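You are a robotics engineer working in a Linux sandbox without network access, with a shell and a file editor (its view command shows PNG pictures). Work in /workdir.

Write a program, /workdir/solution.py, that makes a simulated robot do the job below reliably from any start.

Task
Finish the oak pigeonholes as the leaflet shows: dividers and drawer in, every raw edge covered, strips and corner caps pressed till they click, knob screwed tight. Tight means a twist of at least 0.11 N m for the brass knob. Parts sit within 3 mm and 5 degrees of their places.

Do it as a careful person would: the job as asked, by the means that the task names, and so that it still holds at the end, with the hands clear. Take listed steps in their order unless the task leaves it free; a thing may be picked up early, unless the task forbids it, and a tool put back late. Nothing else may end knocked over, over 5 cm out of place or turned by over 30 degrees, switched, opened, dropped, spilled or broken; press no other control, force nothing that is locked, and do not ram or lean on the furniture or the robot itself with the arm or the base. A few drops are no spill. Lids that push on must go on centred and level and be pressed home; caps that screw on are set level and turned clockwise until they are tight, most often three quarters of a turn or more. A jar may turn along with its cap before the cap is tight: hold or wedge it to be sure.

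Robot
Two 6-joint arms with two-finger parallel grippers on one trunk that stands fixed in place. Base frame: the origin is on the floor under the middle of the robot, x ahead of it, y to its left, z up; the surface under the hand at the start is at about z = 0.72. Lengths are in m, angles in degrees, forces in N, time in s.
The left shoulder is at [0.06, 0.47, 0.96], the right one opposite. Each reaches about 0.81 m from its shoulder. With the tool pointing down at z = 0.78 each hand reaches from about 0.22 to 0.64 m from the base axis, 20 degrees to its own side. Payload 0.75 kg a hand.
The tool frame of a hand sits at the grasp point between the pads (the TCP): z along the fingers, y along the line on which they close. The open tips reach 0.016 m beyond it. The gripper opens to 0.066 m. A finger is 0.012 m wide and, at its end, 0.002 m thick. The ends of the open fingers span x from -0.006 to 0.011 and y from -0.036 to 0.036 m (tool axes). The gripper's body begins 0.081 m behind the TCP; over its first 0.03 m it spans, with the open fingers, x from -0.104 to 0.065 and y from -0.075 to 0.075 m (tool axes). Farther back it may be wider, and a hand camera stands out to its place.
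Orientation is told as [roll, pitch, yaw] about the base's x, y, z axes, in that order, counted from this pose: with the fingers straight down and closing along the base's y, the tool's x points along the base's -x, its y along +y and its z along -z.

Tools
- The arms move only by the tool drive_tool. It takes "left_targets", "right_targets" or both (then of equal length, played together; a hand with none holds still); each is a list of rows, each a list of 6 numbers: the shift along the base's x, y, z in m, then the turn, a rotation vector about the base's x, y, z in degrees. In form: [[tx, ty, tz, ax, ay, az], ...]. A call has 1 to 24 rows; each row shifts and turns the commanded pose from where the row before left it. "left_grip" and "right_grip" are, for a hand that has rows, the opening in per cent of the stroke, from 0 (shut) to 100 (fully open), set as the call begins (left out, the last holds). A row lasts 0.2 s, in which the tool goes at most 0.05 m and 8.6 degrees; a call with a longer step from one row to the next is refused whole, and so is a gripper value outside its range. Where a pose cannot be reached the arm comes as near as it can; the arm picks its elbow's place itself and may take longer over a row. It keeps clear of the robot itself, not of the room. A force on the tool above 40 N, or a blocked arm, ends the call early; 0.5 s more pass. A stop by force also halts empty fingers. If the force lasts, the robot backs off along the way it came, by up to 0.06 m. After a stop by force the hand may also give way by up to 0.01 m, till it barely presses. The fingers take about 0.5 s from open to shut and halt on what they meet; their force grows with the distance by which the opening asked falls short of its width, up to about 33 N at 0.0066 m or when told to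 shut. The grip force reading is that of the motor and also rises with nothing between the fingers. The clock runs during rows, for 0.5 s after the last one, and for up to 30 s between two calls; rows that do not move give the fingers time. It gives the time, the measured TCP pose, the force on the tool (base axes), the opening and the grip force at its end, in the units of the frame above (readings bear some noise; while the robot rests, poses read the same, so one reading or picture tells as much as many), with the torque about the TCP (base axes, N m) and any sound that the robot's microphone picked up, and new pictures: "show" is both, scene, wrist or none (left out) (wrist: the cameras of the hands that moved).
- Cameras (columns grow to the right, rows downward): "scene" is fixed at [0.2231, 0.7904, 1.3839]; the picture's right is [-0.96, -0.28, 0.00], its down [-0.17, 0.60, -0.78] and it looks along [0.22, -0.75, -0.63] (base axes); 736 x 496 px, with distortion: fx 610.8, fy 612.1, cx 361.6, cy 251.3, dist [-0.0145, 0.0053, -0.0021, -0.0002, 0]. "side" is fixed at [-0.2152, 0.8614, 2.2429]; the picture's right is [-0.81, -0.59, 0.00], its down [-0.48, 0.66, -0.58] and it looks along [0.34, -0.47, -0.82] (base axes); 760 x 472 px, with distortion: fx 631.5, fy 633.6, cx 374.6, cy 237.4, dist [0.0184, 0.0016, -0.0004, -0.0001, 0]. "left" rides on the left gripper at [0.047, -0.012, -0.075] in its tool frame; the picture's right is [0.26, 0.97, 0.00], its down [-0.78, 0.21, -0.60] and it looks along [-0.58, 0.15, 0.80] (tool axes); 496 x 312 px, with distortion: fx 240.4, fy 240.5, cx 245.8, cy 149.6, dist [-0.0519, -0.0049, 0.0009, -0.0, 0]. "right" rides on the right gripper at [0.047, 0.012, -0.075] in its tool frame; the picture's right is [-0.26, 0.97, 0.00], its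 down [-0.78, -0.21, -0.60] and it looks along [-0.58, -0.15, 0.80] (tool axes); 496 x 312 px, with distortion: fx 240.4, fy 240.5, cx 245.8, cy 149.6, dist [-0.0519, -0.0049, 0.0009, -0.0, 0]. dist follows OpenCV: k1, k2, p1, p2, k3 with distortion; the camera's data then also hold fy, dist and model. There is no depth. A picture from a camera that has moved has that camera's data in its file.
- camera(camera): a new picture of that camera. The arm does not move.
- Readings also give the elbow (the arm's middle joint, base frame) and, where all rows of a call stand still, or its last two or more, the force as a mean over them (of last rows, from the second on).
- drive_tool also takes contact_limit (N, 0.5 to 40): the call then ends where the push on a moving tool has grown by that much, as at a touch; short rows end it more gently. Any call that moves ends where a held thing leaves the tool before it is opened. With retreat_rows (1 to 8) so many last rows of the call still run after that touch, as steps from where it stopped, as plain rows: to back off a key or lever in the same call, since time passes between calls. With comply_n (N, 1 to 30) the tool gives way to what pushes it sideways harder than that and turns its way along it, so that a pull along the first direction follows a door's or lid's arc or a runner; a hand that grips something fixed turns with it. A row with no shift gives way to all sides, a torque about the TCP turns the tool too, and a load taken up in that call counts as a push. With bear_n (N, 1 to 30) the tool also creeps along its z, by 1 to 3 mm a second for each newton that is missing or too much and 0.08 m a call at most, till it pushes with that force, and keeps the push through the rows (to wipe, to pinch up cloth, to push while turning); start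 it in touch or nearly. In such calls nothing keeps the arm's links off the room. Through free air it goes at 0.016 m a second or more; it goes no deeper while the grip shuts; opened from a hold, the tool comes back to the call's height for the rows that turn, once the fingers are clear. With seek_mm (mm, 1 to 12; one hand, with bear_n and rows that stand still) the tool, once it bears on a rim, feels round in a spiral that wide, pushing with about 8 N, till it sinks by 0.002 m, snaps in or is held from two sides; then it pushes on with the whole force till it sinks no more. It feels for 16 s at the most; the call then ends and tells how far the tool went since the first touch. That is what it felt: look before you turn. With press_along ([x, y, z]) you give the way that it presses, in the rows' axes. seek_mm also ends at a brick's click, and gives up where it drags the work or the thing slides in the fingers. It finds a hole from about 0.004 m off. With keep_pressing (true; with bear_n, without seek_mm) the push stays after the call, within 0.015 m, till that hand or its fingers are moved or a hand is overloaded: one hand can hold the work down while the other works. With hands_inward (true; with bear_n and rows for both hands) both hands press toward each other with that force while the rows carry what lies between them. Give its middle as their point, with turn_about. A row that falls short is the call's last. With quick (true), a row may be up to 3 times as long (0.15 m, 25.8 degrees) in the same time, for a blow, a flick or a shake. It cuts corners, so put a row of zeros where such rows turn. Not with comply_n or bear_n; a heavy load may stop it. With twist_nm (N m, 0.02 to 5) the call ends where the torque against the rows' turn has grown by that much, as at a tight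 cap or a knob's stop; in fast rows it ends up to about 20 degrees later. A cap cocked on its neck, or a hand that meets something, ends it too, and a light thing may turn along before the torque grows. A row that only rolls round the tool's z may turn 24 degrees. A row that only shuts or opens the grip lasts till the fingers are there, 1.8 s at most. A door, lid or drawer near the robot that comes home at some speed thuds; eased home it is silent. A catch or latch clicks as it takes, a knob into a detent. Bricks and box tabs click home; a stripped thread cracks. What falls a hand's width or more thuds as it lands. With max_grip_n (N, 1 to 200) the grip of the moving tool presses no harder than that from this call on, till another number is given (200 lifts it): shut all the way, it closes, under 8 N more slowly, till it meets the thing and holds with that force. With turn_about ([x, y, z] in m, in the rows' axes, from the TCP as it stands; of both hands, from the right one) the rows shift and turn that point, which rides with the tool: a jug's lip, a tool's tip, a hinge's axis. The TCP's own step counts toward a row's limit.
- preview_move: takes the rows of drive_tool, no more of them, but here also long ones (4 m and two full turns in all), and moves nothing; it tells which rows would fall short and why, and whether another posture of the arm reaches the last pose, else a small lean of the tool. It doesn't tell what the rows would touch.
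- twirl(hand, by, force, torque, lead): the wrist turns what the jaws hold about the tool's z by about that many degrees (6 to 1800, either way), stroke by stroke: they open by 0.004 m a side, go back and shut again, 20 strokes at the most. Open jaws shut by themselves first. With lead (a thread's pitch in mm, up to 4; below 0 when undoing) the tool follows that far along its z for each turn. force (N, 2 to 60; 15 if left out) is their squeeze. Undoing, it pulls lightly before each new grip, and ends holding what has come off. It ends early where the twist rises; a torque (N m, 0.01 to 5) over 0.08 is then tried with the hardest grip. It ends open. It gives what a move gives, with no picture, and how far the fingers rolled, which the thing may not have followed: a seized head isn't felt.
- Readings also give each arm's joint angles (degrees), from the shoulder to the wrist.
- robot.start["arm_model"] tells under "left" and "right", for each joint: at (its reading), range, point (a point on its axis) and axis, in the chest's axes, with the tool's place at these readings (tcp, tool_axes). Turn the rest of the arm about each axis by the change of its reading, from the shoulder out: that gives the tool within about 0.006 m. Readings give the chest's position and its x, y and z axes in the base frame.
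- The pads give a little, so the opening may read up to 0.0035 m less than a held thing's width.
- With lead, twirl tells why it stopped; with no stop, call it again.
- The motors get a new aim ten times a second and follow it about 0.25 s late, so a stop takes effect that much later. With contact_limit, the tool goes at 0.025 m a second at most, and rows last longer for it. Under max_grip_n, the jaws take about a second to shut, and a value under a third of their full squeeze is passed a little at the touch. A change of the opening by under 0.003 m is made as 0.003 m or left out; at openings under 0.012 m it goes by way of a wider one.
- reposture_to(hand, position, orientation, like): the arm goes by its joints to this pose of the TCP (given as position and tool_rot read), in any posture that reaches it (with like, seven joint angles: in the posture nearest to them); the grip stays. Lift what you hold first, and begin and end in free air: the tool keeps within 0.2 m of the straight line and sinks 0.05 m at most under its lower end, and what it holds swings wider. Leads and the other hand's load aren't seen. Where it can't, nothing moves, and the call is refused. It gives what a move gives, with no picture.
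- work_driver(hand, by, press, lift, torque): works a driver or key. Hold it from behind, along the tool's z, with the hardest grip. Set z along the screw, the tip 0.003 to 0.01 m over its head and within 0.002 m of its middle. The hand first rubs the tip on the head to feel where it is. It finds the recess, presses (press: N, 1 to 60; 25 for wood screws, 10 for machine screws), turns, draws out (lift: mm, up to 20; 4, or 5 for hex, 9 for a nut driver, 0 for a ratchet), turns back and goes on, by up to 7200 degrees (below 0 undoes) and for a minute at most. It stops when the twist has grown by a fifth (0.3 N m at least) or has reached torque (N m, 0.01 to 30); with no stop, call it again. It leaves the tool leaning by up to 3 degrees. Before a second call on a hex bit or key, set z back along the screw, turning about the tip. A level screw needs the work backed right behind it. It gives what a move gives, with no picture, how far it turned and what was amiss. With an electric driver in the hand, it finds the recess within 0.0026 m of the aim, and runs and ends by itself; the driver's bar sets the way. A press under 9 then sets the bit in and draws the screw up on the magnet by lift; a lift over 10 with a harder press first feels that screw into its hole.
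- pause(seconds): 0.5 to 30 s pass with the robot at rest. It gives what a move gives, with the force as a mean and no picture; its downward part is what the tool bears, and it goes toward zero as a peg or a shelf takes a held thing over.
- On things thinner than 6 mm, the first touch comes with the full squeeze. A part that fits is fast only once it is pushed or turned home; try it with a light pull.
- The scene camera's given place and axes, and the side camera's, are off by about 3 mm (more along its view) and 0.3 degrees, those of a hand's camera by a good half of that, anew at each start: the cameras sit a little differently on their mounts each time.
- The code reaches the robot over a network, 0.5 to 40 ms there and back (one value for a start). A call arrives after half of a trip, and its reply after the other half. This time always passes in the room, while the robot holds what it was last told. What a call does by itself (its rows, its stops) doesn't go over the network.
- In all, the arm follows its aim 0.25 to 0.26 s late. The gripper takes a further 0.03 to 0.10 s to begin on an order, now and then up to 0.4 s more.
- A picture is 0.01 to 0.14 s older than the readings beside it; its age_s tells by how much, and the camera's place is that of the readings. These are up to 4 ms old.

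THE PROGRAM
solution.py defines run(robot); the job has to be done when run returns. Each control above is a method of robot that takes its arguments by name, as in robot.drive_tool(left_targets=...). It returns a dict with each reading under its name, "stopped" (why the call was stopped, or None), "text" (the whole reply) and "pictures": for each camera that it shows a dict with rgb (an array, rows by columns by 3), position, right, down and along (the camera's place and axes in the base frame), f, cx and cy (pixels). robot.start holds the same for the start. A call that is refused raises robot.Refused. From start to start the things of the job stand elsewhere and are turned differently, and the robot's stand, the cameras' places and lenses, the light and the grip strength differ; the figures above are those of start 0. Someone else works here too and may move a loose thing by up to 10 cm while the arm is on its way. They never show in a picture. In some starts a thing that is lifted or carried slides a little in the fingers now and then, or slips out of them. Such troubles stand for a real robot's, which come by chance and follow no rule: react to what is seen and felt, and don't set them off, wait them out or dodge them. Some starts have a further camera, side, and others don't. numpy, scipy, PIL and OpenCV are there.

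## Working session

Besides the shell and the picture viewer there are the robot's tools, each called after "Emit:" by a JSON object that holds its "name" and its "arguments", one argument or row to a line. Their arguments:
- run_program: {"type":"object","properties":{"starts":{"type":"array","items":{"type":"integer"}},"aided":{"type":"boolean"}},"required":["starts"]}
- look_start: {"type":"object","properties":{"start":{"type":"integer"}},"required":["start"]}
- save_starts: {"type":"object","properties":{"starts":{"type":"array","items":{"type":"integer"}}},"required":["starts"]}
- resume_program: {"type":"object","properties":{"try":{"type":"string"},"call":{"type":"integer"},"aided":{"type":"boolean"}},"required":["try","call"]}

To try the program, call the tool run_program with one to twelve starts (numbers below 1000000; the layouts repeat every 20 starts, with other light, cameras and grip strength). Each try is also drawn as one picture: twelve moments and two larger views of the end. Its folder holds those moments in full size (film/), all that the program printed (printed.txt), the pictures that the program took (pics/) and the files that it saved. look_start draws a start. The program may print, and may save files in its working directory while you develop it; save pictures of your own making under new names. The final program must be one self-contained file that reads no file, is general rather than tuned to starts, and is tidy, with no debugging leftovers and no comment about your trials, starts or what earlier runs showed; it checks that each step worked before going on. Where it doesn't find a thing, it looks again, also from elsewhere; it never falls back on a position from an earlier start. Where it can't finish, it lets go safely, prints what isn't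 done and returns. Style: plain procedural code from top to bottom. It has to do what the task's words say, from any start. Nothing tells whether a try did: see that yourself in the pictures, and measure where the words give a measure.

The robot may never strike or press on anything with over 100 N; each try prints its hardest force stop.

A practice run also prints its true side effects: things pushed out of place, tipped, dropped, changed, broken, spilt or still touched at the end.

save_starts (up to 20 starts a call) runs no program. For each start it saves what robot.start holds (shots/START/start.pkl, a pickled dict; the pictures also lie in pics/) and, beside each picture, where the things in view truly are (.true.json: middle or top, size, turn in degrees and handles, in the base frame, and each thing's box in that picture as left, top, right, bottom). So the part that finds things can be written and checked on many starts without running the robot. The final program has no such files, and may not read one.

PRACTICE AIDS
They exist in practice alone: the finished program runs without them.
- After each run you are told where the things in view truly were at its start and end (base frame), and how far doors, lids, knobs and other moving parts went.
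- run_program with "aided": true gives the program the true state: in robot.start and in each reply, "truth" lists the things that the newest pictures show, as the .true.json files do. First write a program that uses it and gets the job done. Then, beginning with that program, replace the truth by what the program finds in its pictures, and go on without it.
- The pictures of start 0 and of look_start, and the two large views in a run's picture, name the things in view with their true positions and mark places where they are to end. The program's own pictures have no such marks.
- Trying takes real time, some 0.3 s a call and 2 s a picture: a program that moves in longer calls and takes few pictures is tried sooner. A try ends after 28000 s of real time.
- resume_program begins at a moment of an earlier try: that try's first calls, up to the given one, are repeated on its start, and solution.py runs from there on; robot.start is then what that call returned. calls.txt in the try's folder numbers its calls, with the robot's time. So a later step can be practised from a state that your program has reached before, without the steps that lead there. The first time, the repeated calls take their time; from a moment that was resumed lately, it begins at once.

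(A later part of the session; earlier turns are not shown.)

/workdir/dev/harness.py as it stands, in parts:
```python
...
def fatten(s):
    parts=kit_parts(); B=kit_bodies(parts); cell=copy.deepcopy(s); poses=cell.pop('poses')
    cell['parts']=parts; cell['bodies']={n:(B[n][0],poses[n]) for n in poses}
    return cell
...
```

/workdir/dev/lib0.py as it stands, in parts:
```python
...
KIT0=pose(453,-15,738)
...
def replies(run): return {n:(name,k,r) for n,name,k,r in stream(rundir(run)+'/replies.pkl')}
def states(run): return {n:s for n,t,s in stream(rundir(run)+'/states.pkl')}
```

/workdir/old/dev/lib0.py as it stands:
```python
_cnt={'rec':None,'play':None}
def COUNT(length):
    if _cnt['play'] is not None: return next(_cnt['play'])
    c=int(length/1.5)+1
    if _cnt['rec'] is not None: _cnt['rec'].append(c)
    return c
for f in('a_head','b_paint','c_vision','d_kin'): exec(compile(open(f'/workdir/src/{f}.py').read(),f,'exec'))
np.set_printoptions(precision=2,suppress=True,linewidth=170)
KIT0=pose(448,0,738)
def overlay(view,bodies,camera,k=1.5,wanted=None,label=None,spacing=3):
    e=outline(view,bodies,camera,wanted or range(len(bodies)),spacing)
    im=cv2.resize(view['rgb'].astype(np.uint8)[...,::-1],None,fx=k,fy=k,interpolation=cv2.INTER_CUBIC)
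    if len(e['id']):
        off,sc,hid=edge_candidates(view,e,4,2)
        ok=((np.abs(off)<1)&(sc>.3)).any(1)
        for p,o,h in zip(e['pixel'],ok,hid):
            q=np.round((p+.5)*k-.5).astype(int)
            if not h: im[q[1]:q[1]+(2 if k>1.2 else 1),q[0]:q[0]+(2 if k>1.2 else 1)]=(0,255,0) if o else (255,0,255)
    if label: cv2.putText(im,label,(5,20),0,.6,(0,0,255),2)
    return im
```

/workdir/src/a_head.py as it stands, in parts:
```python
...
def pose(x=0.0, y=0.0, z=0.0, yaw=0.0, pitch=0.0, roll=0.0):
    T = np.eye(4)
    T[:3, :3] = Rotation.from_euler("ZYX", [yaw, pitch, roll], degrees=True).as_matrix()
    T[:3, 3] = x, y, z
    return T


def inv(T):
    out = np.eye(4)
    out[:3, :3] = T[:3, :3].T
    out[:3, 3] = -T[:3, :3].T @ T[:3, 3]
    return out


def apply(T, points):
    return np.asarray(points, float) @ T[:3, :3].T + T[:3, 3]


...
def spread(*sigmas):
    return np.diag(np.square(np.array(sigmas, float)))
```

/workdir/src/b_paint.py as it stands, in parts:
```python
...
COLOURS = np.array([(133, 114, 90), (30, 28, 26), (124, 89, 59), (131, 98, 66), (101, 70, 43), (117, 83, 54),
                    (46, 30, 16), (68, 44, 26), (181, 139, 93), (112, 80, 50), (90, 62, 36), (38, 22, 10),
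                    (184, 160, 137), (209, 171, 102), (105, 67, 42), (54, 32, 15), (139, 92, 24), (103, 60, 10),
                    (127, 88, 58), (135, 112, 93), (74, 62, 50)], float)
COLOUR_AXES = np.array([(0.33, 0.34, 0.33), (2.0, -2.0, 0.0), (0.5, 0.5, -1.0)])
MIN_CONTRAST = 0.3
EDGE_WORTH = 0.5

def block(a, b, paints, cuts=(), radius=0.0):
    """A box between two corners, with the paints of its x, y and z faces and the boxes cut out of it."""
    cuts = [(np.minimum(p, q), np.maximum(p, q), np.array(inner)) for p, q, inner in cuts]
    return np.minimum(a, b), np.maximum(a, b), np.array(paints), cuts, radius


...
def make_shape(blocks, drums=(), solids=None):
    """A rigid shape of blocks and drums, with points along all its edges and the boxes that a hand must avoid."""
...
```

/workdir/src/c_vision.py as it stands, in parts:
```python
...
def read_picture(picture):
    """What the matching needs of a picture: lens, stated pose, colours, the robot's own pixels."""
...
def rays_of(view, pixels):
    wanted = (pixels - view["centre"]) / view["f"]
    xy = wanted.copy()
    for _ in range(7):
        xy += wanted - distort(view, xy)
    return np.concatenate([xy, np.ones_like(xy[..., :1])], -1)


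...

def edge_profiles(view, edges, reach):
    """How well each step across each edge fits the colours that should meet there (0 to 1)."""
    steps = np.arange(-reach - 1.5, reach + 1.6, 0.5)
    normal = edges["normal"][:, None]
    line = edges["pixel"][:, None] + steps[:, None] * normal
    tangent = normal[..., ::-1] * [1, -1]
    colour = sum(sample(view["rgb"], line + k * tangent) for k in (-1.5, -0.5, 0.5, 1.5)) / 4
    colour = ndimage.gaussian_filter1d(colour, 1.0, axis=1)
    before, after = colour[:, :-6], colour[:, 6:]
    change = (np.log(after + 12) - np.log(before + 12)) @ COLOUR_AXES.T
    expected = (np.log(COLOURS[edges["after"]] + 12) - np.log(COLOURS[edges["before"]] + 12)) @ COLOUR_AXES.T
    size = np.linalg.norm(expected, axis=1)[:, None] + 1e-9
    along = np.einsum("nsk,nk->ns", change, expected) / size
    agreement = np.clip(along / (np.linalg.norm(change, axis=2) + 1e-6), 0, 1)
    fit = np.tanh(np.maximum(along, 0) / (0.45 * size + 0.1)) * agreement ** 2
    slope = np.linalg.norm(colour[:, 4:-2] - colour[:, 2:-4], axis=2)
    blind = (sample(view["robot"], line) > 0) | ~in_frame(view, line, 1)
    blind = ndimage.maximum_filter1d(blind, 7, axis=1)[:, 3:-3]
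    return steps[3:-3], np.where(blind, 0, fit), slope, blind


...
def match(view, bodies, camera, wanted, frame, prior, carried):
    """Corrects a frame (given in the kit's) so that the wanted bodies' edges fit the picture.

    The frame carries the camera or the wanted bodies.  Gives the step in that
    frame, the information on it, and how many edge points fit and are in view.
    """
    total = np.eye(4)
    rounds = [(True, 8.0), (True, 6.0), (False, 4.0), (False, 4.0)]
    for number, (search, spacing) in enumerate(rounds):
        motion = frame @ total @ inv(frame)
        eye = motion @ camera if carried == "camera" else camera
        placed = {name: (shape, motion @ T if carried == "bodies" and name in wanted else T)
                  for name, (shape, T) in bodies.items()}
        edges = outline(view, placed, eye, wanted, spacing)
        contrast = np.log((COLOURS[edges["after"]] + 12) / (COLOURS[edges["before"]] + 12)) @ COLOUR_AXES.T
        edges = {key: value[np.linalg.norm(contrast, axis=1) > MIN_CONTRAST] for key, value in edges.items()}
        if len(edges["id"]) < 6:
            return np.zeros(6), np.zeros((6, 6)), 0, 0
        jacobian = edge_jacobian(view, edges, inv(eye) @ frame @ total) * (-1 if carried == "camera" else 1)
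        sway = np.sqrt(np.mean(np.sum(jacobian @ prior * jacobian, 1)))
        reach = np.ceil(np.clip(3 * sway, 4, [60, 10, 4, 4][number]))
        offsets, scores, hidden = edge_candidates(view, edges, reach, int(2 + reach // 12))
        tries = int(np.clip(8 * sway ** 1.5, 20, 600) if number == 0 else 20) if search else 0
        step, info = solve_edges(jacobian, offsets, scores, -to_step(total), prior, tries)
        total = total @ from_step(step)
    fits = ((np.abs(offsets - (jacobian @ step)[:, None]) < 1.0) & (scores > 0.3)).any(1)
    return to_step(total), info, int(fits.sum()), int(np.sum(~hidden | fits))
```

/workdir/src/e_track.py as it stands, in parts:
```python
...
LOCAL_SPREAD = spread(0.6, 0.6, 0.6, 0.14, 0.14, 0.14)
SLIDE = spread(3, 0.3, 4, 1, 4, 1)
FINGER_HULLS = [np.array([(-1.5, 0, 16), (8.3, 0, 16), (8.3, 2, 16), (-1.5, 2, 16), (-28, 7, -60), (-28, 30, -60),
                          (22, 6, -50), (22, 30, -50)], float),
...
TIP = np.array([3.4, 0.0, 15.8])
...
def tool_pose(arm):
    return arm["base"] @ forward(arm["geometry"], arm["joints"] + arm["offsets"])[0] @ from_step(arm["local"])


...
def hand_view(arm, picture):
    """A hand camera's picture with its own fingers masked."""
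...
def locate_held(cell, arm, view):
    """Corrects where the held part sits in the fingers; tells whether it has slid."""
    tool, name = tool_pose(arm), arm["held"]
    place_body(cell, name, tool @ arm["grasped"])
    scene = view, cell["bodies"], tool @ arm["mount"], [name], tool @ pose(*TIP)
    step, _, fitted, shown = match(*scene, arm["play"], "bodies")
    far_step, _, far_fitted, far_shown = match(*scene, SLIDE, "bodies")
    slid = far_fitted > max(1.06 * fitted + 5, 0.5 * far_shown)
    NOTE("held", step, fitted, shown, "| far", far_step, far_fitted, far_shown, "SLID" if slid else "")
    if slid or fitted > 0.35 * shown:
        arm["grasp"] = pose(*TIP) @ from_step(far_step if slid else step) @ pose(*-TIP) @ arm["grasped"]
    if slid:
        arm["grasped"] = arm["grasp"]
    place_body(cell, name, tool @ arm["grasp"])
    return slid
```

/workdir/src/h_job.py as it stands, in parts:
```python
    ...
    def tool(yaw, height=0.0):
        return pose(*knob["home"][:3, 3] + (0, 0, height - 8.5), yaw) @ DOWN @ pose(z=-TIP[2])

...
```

View /workdir/tmp/m.png

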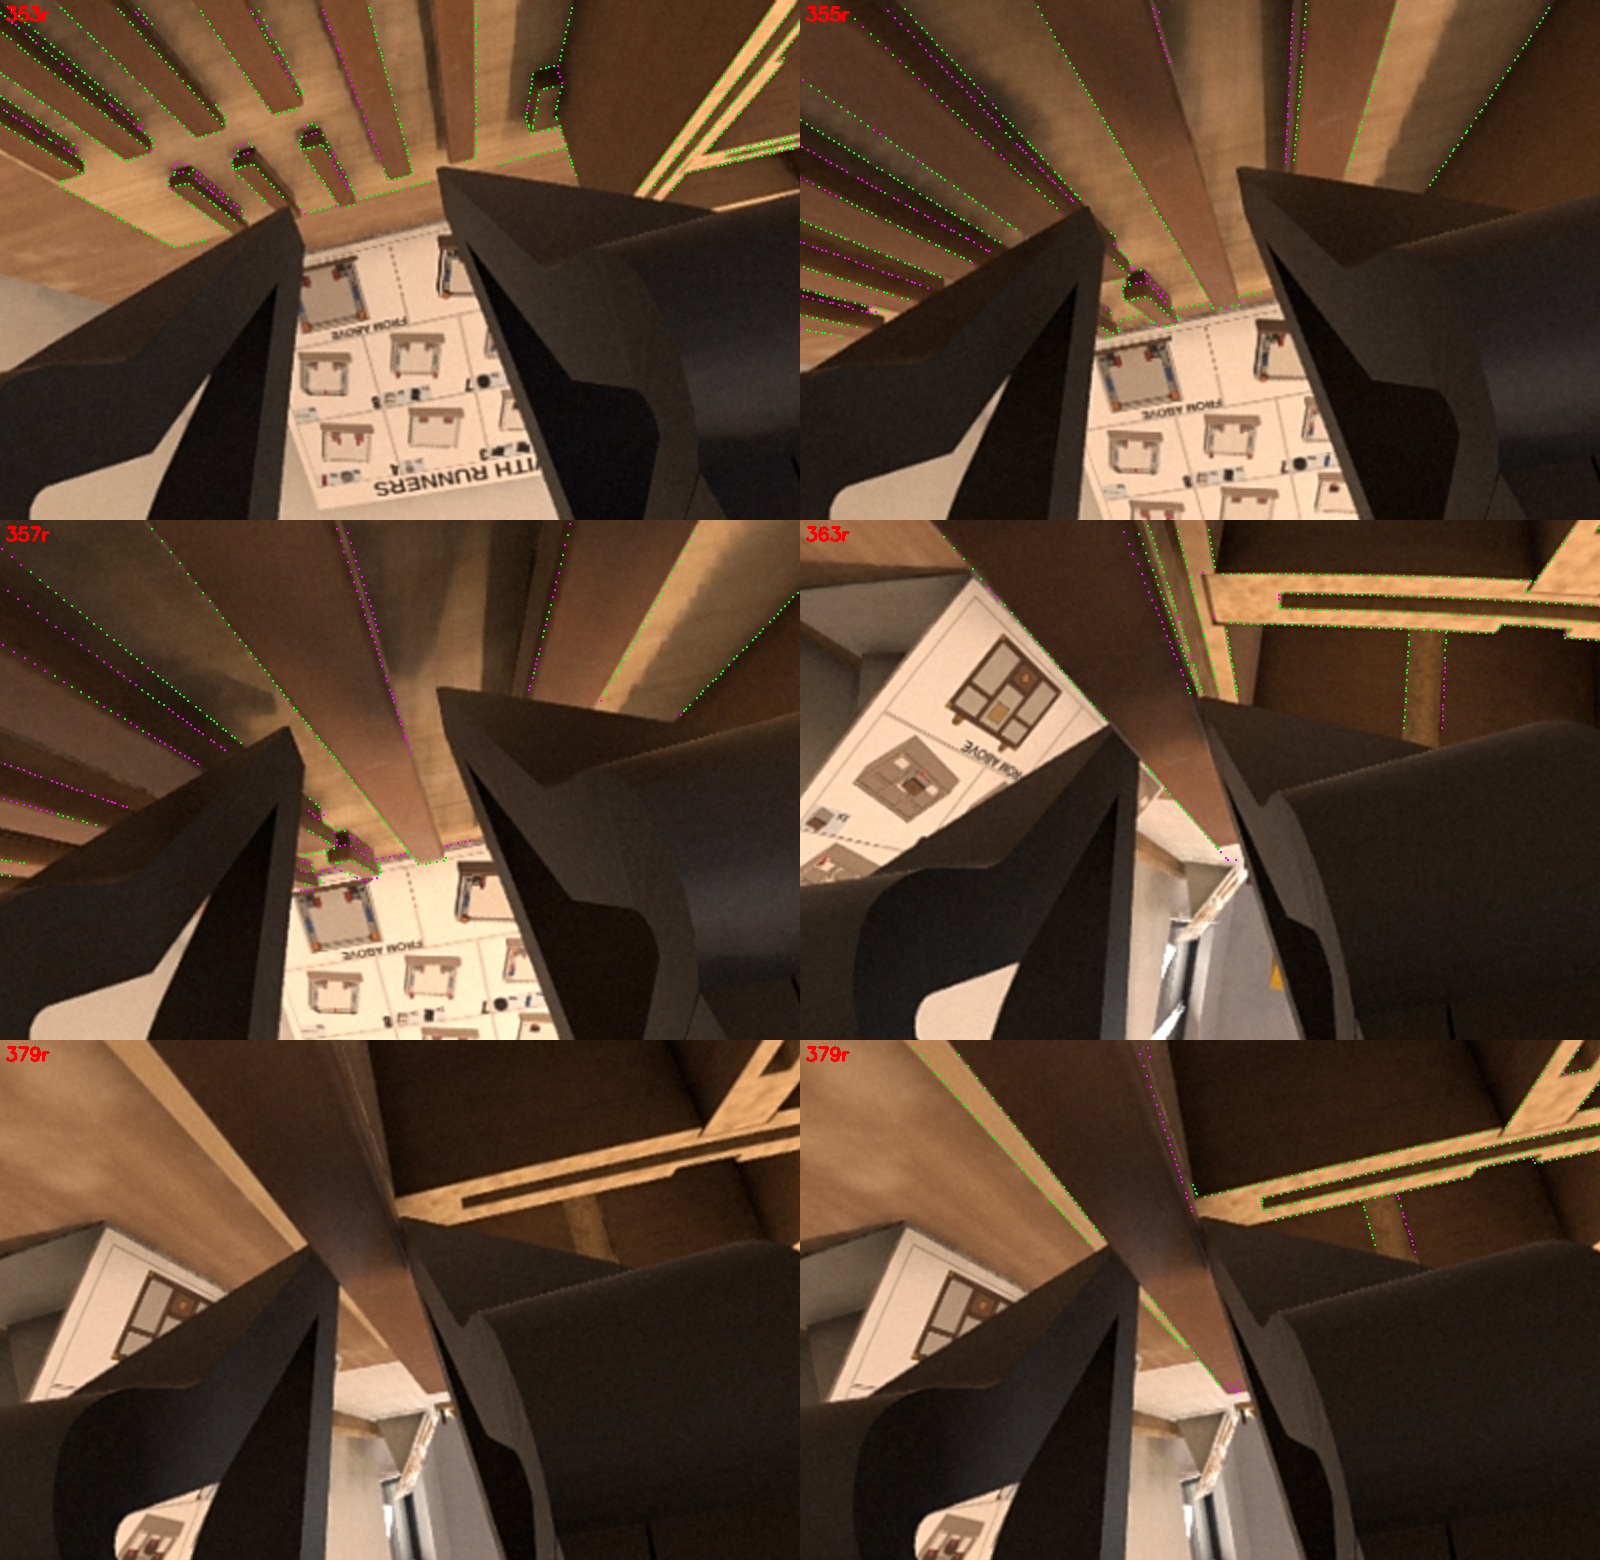

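```bash
cd /workdir; cat > tmp/a.py <<'E'
import sys; sys.path.insert(0,'/workdir/dev')
from lib0 import *
s=pickle.load(open('shots/0/start.pkl','rb'))
V=[read_picture(s['pictures'][k]) for k in('scene','side')]
for a,b in [((107,68),(246,85)),((222,0),(334,26)),((293,126),(373,108)),((97,90),(240,115)),((213,240),(283,195)),((108,417),(186,297))]:
    A=np.zeros((3,3));B=np.zeros(3)
    for v,p in zip(V,(a,b)):
        d=v['stated'][:3,:3]@rays_of(v,np.array(p,float)); d/=np.linalg.norm(d); P=np.eye(3)-np.outer(d,d); A+=P; B+=P@v['stated'][:3,3]
    print(apply(inv(KIT0),np.linalg.solve(A,B)))
E
python3 tmp/a.py; cat tmp/p.py
```

```text
[499.76 -75.53 222.17]
[ 444.55 -428.71  242.85]
[ 310.68 -453.85  -50.94]
[424.    40.12 237.39]
[277.01  48.14 -18.68]
[144.9  517.99 136.77]
import sys; sys.path.insert(0,'/workdir/dev')
from lib0 import *
st=pickle.load(open('shots/3/start.pkl','rb'))
parts=kit_parts()
cell={'parts':parts,'bodies':kit_bodies(parts),'arms':{h:new_arm(st,h) for h in('left','right')},'fitted':[]}
for a in cell['arms'].values(): a['base']=inv(KIT0)
for n,p in parts.items():
    for k in range(3):
        t=time.time(); plan=plan_carry(cell,p)
        print(f'{n:22s}',round(plan['cost'],2),plan['dev'],to_step(plan['seat'])[:3],plan['lead'],round(time.time()-t,1))
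        place_body(cell,n,plan['seat'])
        if plan['final']: cell['fitted'].append(n); break
```

```bash
cd /workdir; python3 - <<'E'
import re
def sub(f,a,b,n=1):
    s=open(f).read(); assert s.count(a)>=1,(f,a); open(f,'w').write(s.replace(a,b) if n==0 else s.replace(a,b,n))
# colour model
sub('src/b_paint.py','''MIN_CONTRAST = 0.3
''','''BRASSES, VENEERS = (BRASS, BRASS_SIDE), (STRIP, STRIP_SIDE)
MIN_CONTRAST = 0.3
''')
sub('src/c_vision.py','''def edge_profiles(view, edges, reach):''','''def expected_change(edges):
    """The change of brightness and hue across each edge, and the weight of each; gloss makes brightness unreliable."""
    paints = np.array([edges["before"], edges["after"]])
    change = np.diff(np.log(COLOURS[paints] + 12), axis=0)[0] @ COLOUR_AXES.T
    change[np.isin(paints, BRASSES).all(0) | np.isin(paints, VENEERS).all(0)] = 0
    brass = np.isin(paints, BRASSES).any(0)[:, None]
    return change * np.where(brass, (0, 1, 1), 1), np.where(brass, (0.3, 1, 1), 1)


def edge_profiles(view, edges, reach):''')
sub('src/c_vision.py','''    change = (np.log(after + 12) - np.log(before + 12)) @ COLOUR_AXES.T
    expected = (np.log(COLOURS[edges["after"]] + 12) - np.log(COLOURS[edges["before"]] + 12)) @ COLOUR_AXES.T
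''','''    expected, weights = expected_change(edges)
    change = (np.log(after + 12) - np.log(before + 12)) @ COLOUR_AXES.T * weights[:, None]
''')
sub('src/c_vision.py','''        contrast = np.log((COLOURS[edges["after"]] + 12) / (COLOURS[edges["before"]] + 12)) @ COLOUR_AXES.T
        edges = {key: value[np.linalg.norm(contrast, axis=1) > MIN_CONTRAST] for key, value in edges.items()}
''','''        distinct = np.linalg.norm(expected_change(edges)[0], axis=1) > MIN_CONTRAST
        edges = {key: value[distinct] for key, value in edges.items()}
''')
sub('src/e_track.py','SLIDE = spread(3, 0.3, 4, 1, 4, 1)\n','')
sub('src/e_track.py','''    far_step, _, far_fitted, far_shown = match(*scene, SLIDE, "bodies")
''','''    fall = np.r_[tool[2, :3] * (4, 0, 4), 0, 0, 0]
    far_step, _, far_fitted, far_shown = match(*scene, np.outer(fall, fall) + spread(0.8, 0.3, 0.8, 1, 4, 1), "bodies")
''')
E
cat > tmp/a.py <<'E'
import sys; sys.path.insert(0,'/workdir/dev')
from lib0 import *
def NOTE(*a): print('   ',*a)
for run in sys.argv[1:]:
    R=replies(run); S=states(run); last=None
    for n,s in S.items():
        if n not in R or not R[n][2]['pictures']: continue
        c=fatten(s)
        for h,p in R[n][2]['pictures'].items():
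            a=c['arms'].get(h)
            if a and a['held'] and c['parts'][a['held']]['kind'] in('cap','strip'):
                if last is None or last[0]!=(a['held'],h): last=((a['held'],h),a['grasped'].copy())
                a['grasped']=last[1].copy()
                print(run[4:],n,a['held'],h[0],end=''); locate_held(c,a,hand_view(a,p))
E
python3 tmp/a.py 018_start10 018_start11 018_start12 | tr -s ' ' | sed 's/\[ /[/g; s/ \]/]/g' | cut -c1-150 | awk 'NR%2==0 || /SLID/'
```

```text
(no output)
```

```bash
cd /workdir; python3 tmp/a.py 018_start10 2>&1 | tail -5; ls -la runs/018_start10
```

```text
start10 225 far right cap lstart10 227 far right cap lstart10 232 far right cap lstart10 247 far right cap rstart10 249 far right cap rstart10 255 far right cap rstart10 264 far right cap rstart10 270 far right cap rstart10 279 far right cap rstart10 284 far right cap rstart10 293 far right cap rstart10 298 far right cap rstart10 318 near right cap lstart10 320 near right cap lstart10 325 near right cap lstart10 340 near right cap rstart10 342 near right cap rstart10 347 near right cap rstart10 363 far left cap lstart10 365 far left cap lstart10 373 far left cap lstart10 388 near left cap lstart10 390 near left cap lstart10 395 near left cap lstart10 413 far strip rstart10 415 far strip rstart10 425 far strip rstart10 434 far strip rstart10 443 far strip rstart10 450 far strip rstart10 459 far strip rtotal 57456
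drwxr-xr-x  4 agent agent     4096 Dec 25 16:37 .
drwxr-xr-x 28 agent agent     4096 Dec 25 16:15 ..
-rw-r--r--  1 agent agent    10545 Jan  1  1970 calls.txt
drwxr-xr-x  2 agent agent     4096 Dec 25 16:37 film
-rw-r--r--  1 agent agent  1575381 Jan  1  1970 film.png
-rw-r--r--  1 agent agent    44923 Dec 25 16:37 log.txt
drwxr-xr-x  2 agent agent    12288 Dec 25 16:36 pics
-rw-r--r--  1 agent agent      301 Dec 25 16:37 printed.txt
-rw-r--r--  1 agent agent 54483855 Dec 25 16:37 replies.pkl
-rw-r--r--  1 agent agent    69089 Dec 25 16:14 solution.py
-rw-r--r--  1 agent agent  2603192 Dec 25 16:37 states.pkl
```

```bash
cd /workdir; sed -i "s/^def NOTE(\*a): print('   ',\*a)/import lib0; lib0.NOTE=lambda *a: print('  ',*a)/" tmp/a.py; python3 tmp/a.py 018_start10 018_start11 018_start12 | tr -s ' ' | sed 's/\[ /[/g; s/ \]/]/g; s/ held//; s/start//' | cut -c1-150 | awk 'NR%2==0 || /SLID/'
```

```text
10 227 far right cap l [0.27 -0. 0.17 -0. -0.06 -0.01] 13 19 | far [-0.92 -0. 3.43 0.08 -0.06 -0.15] 17 19 
10 247 far right cap r [-0.44 0. 0.02 0.02 0.78 -0.02] 17 17 | far [-0.33 0. -0.25 -0.01 3.02 0.02] 17 17 
10 255 far right cap r [-0.26 0. 0.03 -0.18 0.51 0.14] 17 17 | far [-0.19 0. -0.11 -0.14 1.88 0.24] 17 17 
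10 270 far right cap r [-0.18 -0.03 0.04 -0.07 0.48 0.02] 18 18 | far [-0.13 -0. -0.04 -0.03 1.66 0.05] 17 17 
10 284 far right cap r [-0.13 -0.02 0.08 -0.11 0.52 0.03] 18 19 | far [-0.12 -0.02 0.09 -0.08 1.66 0.05] 18 18 
10 298 far right cap r [-0.02 -0.09 0.07 -0.02 0.51 -0.08] 19 19 | far [0.03 -0.08 0.01 -0.02 1.71 -0.1] 19 19 
10 320 near right cap l [0.19 -0.04 0.3 0.08 -0.19 -0.07] 18 20 | far [-0.44 0.05 1.82 0.04 -2.48 -0.1] 18 19 
10 340 near right cap r [-0.42 0.03 -0.08 0.07 0.24 -0.04] 9 18 | far [-0.52 0. -0.46 -0.08 3.8 0.15] 12 13 
10 347 near right cap r [0.37 0.03 0.21 0.08 0.39 -0.06] 17 20 | far [0.16 0.02 0.47 0.01 2.82 -0.] 18 19 
10 363 far left cap l [-0.37 0.03 0.23 0.05 0.83 0.02] 13 22 | far [-0.4 -0.03 0.81 0.02 5.79 -0.07] 20 21 SLID
10 365 far left cap l [-0.12 0.13 0.29 -0.04 0.79 0.19] 14 23 | far [-0.32 0.01 0.76 -0. 5.39 0.07] 20 21 SLID
10 373 far left cap l [-0.27 0.08 0.24 0.11 0.8 0.02] 14 23 | far [-0.29 -0.05 0.8 -0.03 5.26 -0.] 20 21 SLID
10 388 near left cap l [-0.52 -0.04 0.11 0.04 0.11 -0.03] 19 22 | far [-0.93 0.01 1.29 0.03 2.19 0.03] 21 22 
10 395 near left cap l [0.11 -0.02 0.21 0.01 -0.01 -0.05] 12 22 | far [-1.07 -0. 2.37 -0.01 1.46 0.07] 21 22 SLID
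10 415 far strip r [0.66 -0.39 0.48 -0.4 -1.7 -0.56] 54 64 | far [0.78 -0.48 0.69 -0.29 -1.67 -0.63] 57 63 
10 434 far strip r [0.08 -0. 0.06 -0.12 0.11 -0.09] 54 58 | far [0.14 -0.05 0.15 -0.03 0.28 -0.07] 54 58 
10 450 far strip r [-0.29 -0.37 -0.22 -0.34 -0.25 -0.24] 43 59 | far [-0.57 -0.11 -0.69 -0.45 -0.92 -0.59] 42 57 
11 221 far right cap l [-0.67 0.03 -0.13 0.07 0.08 -0.05] 18 20 | far [-0.65 0.03 -0.21 0.04 0.28 -0.06] 18 20 
11 228 far right cap l [-0.12 -0.06 -0. 0.05 0.01 -0.06] 11 12 | far [-0.23 -0.05 0.18 0.04 0.08 -0.09] 11 12 
11 244 far right cap r [-0.4 -0.11 -0.06 -0.09 0.43 0.01] 20 21 | far [-0.3 -0.08 -0.34 -0.08 1.72 0.08] 21 21 
11 266 near right cap l [-0.48 0.03 -0.03 0.03 0.05 -0.02] 21 21 | far [-0.66 0.03 0.37 0.03 0.46 -0.04] 21 21 
11 274 near right cap l [0.03 -0.06 0.27 0.01 -0.1 -0.04] 14 22 | far [-0.12 -0.03 0.83 0.04 0.03 -0.06] 11 12 
11 291 near right cap r [0.14 -0. 0.04 0.1 -0.04 -0.12] 8 16 | far [0.33 0. 0.79 0.08 4.53 -0.16] 12 16 
11 314 far left cap l [-0.09 0.11 0.26 0.05 0.88 0.08] 20 22 | far [-0.15 0.17 0.46 0.04 4.93 0.14] 20 21 
11 321 far left cap l [-0.16 0.09 0.15 0.11 0.63 0.02] 21 22 | far [-0.16 0.06 0.33 0.09 3.49 -0.04] 20 20 
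11 339 near left cap l [-0.59 0.02 -0.01 -0.05 0.03 0.02] 15 21 | far [-1.16 0.03 1.29 -0.06 0.29 0.05] 17 21 
11 344 near left cap l [-0.1 -0.08 0.23 -0.1 -0.08 0.1] 11 22 | far [-1.35 0.07 2.29 0.09 0.07 -0.06] 20 22 SLID
11 361 far strip r [0.63 -0.18 0.47 -0.57 -1.66 -0.64] 44 59 | far [1.2 -0.55 1.13 -0.03 -0.5 -0.39] 43 55 
11 372 far strip r [0.52 0.03 0.38 -0.86 -0.26 -0.59] 58 65 | far [0.51 -0.01 0.59 -0.61 -0.21 -0.79] 57 64 
12 240 far right cap l [-0.19 0. 0.03 -0.02 -0.02 0.01] 18 22 | far [-1.05 0.15 2.46 0.04 -2.25 0.14] 22 22 
12 247 far right cap l [0.29 -0.04 0.3 0.03 -0.18 -0.08] 14 21 | far [-0.51 0.08 1.74 0.11 -0.69 -0.07] 18 21 
12 264 far right cap r [-0.49 -0.05 -0.11 -0.03 0.25 -0.06] 18 18 | far [-0.39 -0.04 -0.43 -0.01 1.35 -0.07] 18 18 
12 280 far right cap r [-0.46 -0.05 -0.1 -0.02 0.24 -0.06] 18 18 | far [-0.34 -0.04 -0.39 -0.02 1. -0.05] 18 18 
12 297 far right cap r [-0.42 -0.04 -0.08 -0.07 0.27 0.01] 18 18 | far [-0.32 -0.03 -0.35 -0.05 1.16 0.04] 18 18 
12 311 far right cap r [-0.27 -0.12 -0.1 0.06 -0.06 -0.19] 17 19 | far [-0.19 -0.11 -0.32 0.03 -0.09 -0.27] 16 19 
```

```bash
cd /workdir; cat > tmp/b.py <<'E'
import sys; sys.path.insert(0,'/workdir/dev')
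from lib0 import *
F=[]
for run in ['018_start10','018_start11','018_start12','018_start13']:
    R=replies(run); S=states(run); last=None
    for n,s in S.items():
        if n not in R or not R[n][2]['pictures']: continue
        c=fatten(s)
        for h,p in R[n][2]['pictures'].items():
            a=c['arms'].get(h)
            if a and a['held'] and c['parts'][a['held']]['kind']=='cap':
                if last is None or last[0]!=(a['held'],h): last=((a['held'],h),a['grasped'].copy())
                a['grasped']=last[1].copy(); F.append((c,a,hand_view(a,p),h))
print(len(F))
for w,hh,r in [(8,10,1),(8,10,1.5),(8,10,2),(7.8,10,1),(7.7,10,1),(7.8,10,1.5),(8,9.4,1),(8,9.4,1.5),(7.8,9.5,1)]:
    sh=make_shape([block((-w,-w,-hh),(w,w,0),[BRASS_SIDE,BRASS_SIDE,BRASS],radius=r)]); out={'left':[],'right':[]}
    for c,a,v,h in F:
        tool=tool_pose(a); name=a['held']; c['bodies'][name]=(sh,tool@a['grasped'])
        st,_,f,s=match(v,c['bodies'],tool@a['mount'],[name],tool@pose(*TIP),spread(1.5,.3,1.5,.3,.3,.3),'bodies')
        if s: out[h].append(np.r_[st[[0,2]],f/s])
    print(w,hh,r,*[(np.mean(o,0),np.std(o,0)) for o in out.values()])
E
python3 tmp/b.py
```

```text
74
8 10 1 (array([-0.58,  1.16,  0.9 ]), array([0.57, 0.66, 0.08])) (array([-0.57,  0.25,  0.86]), array([0.43, 0.54, 0.2 ]))
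8 10 1.5 (array([-0.43,  1.02,  0.95]), array([0.4 , 0.69, 0.06])) (array([-0.19, -0.41,  0.89]), array([0.43, 0.65, 0.17]))
8 10 2 (array([-0.07,  0.36,  0.98]), array([0.39, 0.78, 0.04])) (array([ 0.23, -1.14,  0.86]), array([0.47, 0.72, 0.17]))
7.8 10 1 (array([-0.4 ,  0.98,  0.95]), array([0.39, 0.59, 0.06])) (array([-0.37, -0.07,  0.88]), array([0.41, 0.61, 0.18]))
7.7 10 1 (array([-0.29,  0.87,  0.97]), array([0.35, 0.66, 0.05])) (array([-0.26, -0.26,  0.88]), array([0.41, 0.63, 0.18]))
7.8 10 1.5 (array([-0.07,  0.43,  0.97]), array([0.39, 0.66, 0.05])) (array([ 0.06, -0.85,  0.88]), array([0.46, 0.72, 0.17]))
8 9.4 1 (array([-0.33,  1.03,  0.93]), array([0.41, 0.59, 0.06])) (array([ 0.15, -0.54,  0.88]), array([0.4 , 0.67, 0.18]))
8 9.4 1.5 (array([-0.1 ,  0.73,  0.97]), array([0.42, 0.79, 0.06])) (array([ 0.54, -1.15,  0.8 ]), array([0.47, 0.7 , 0.21]))
7.8 9.5 1 (array([-0.17,  0.87,  0.97]), array([0.34, 0.68, 0.05])) (array([ 0.27, -0.83,  0.87]), array([0.43, 0.66, 0.18]))
```

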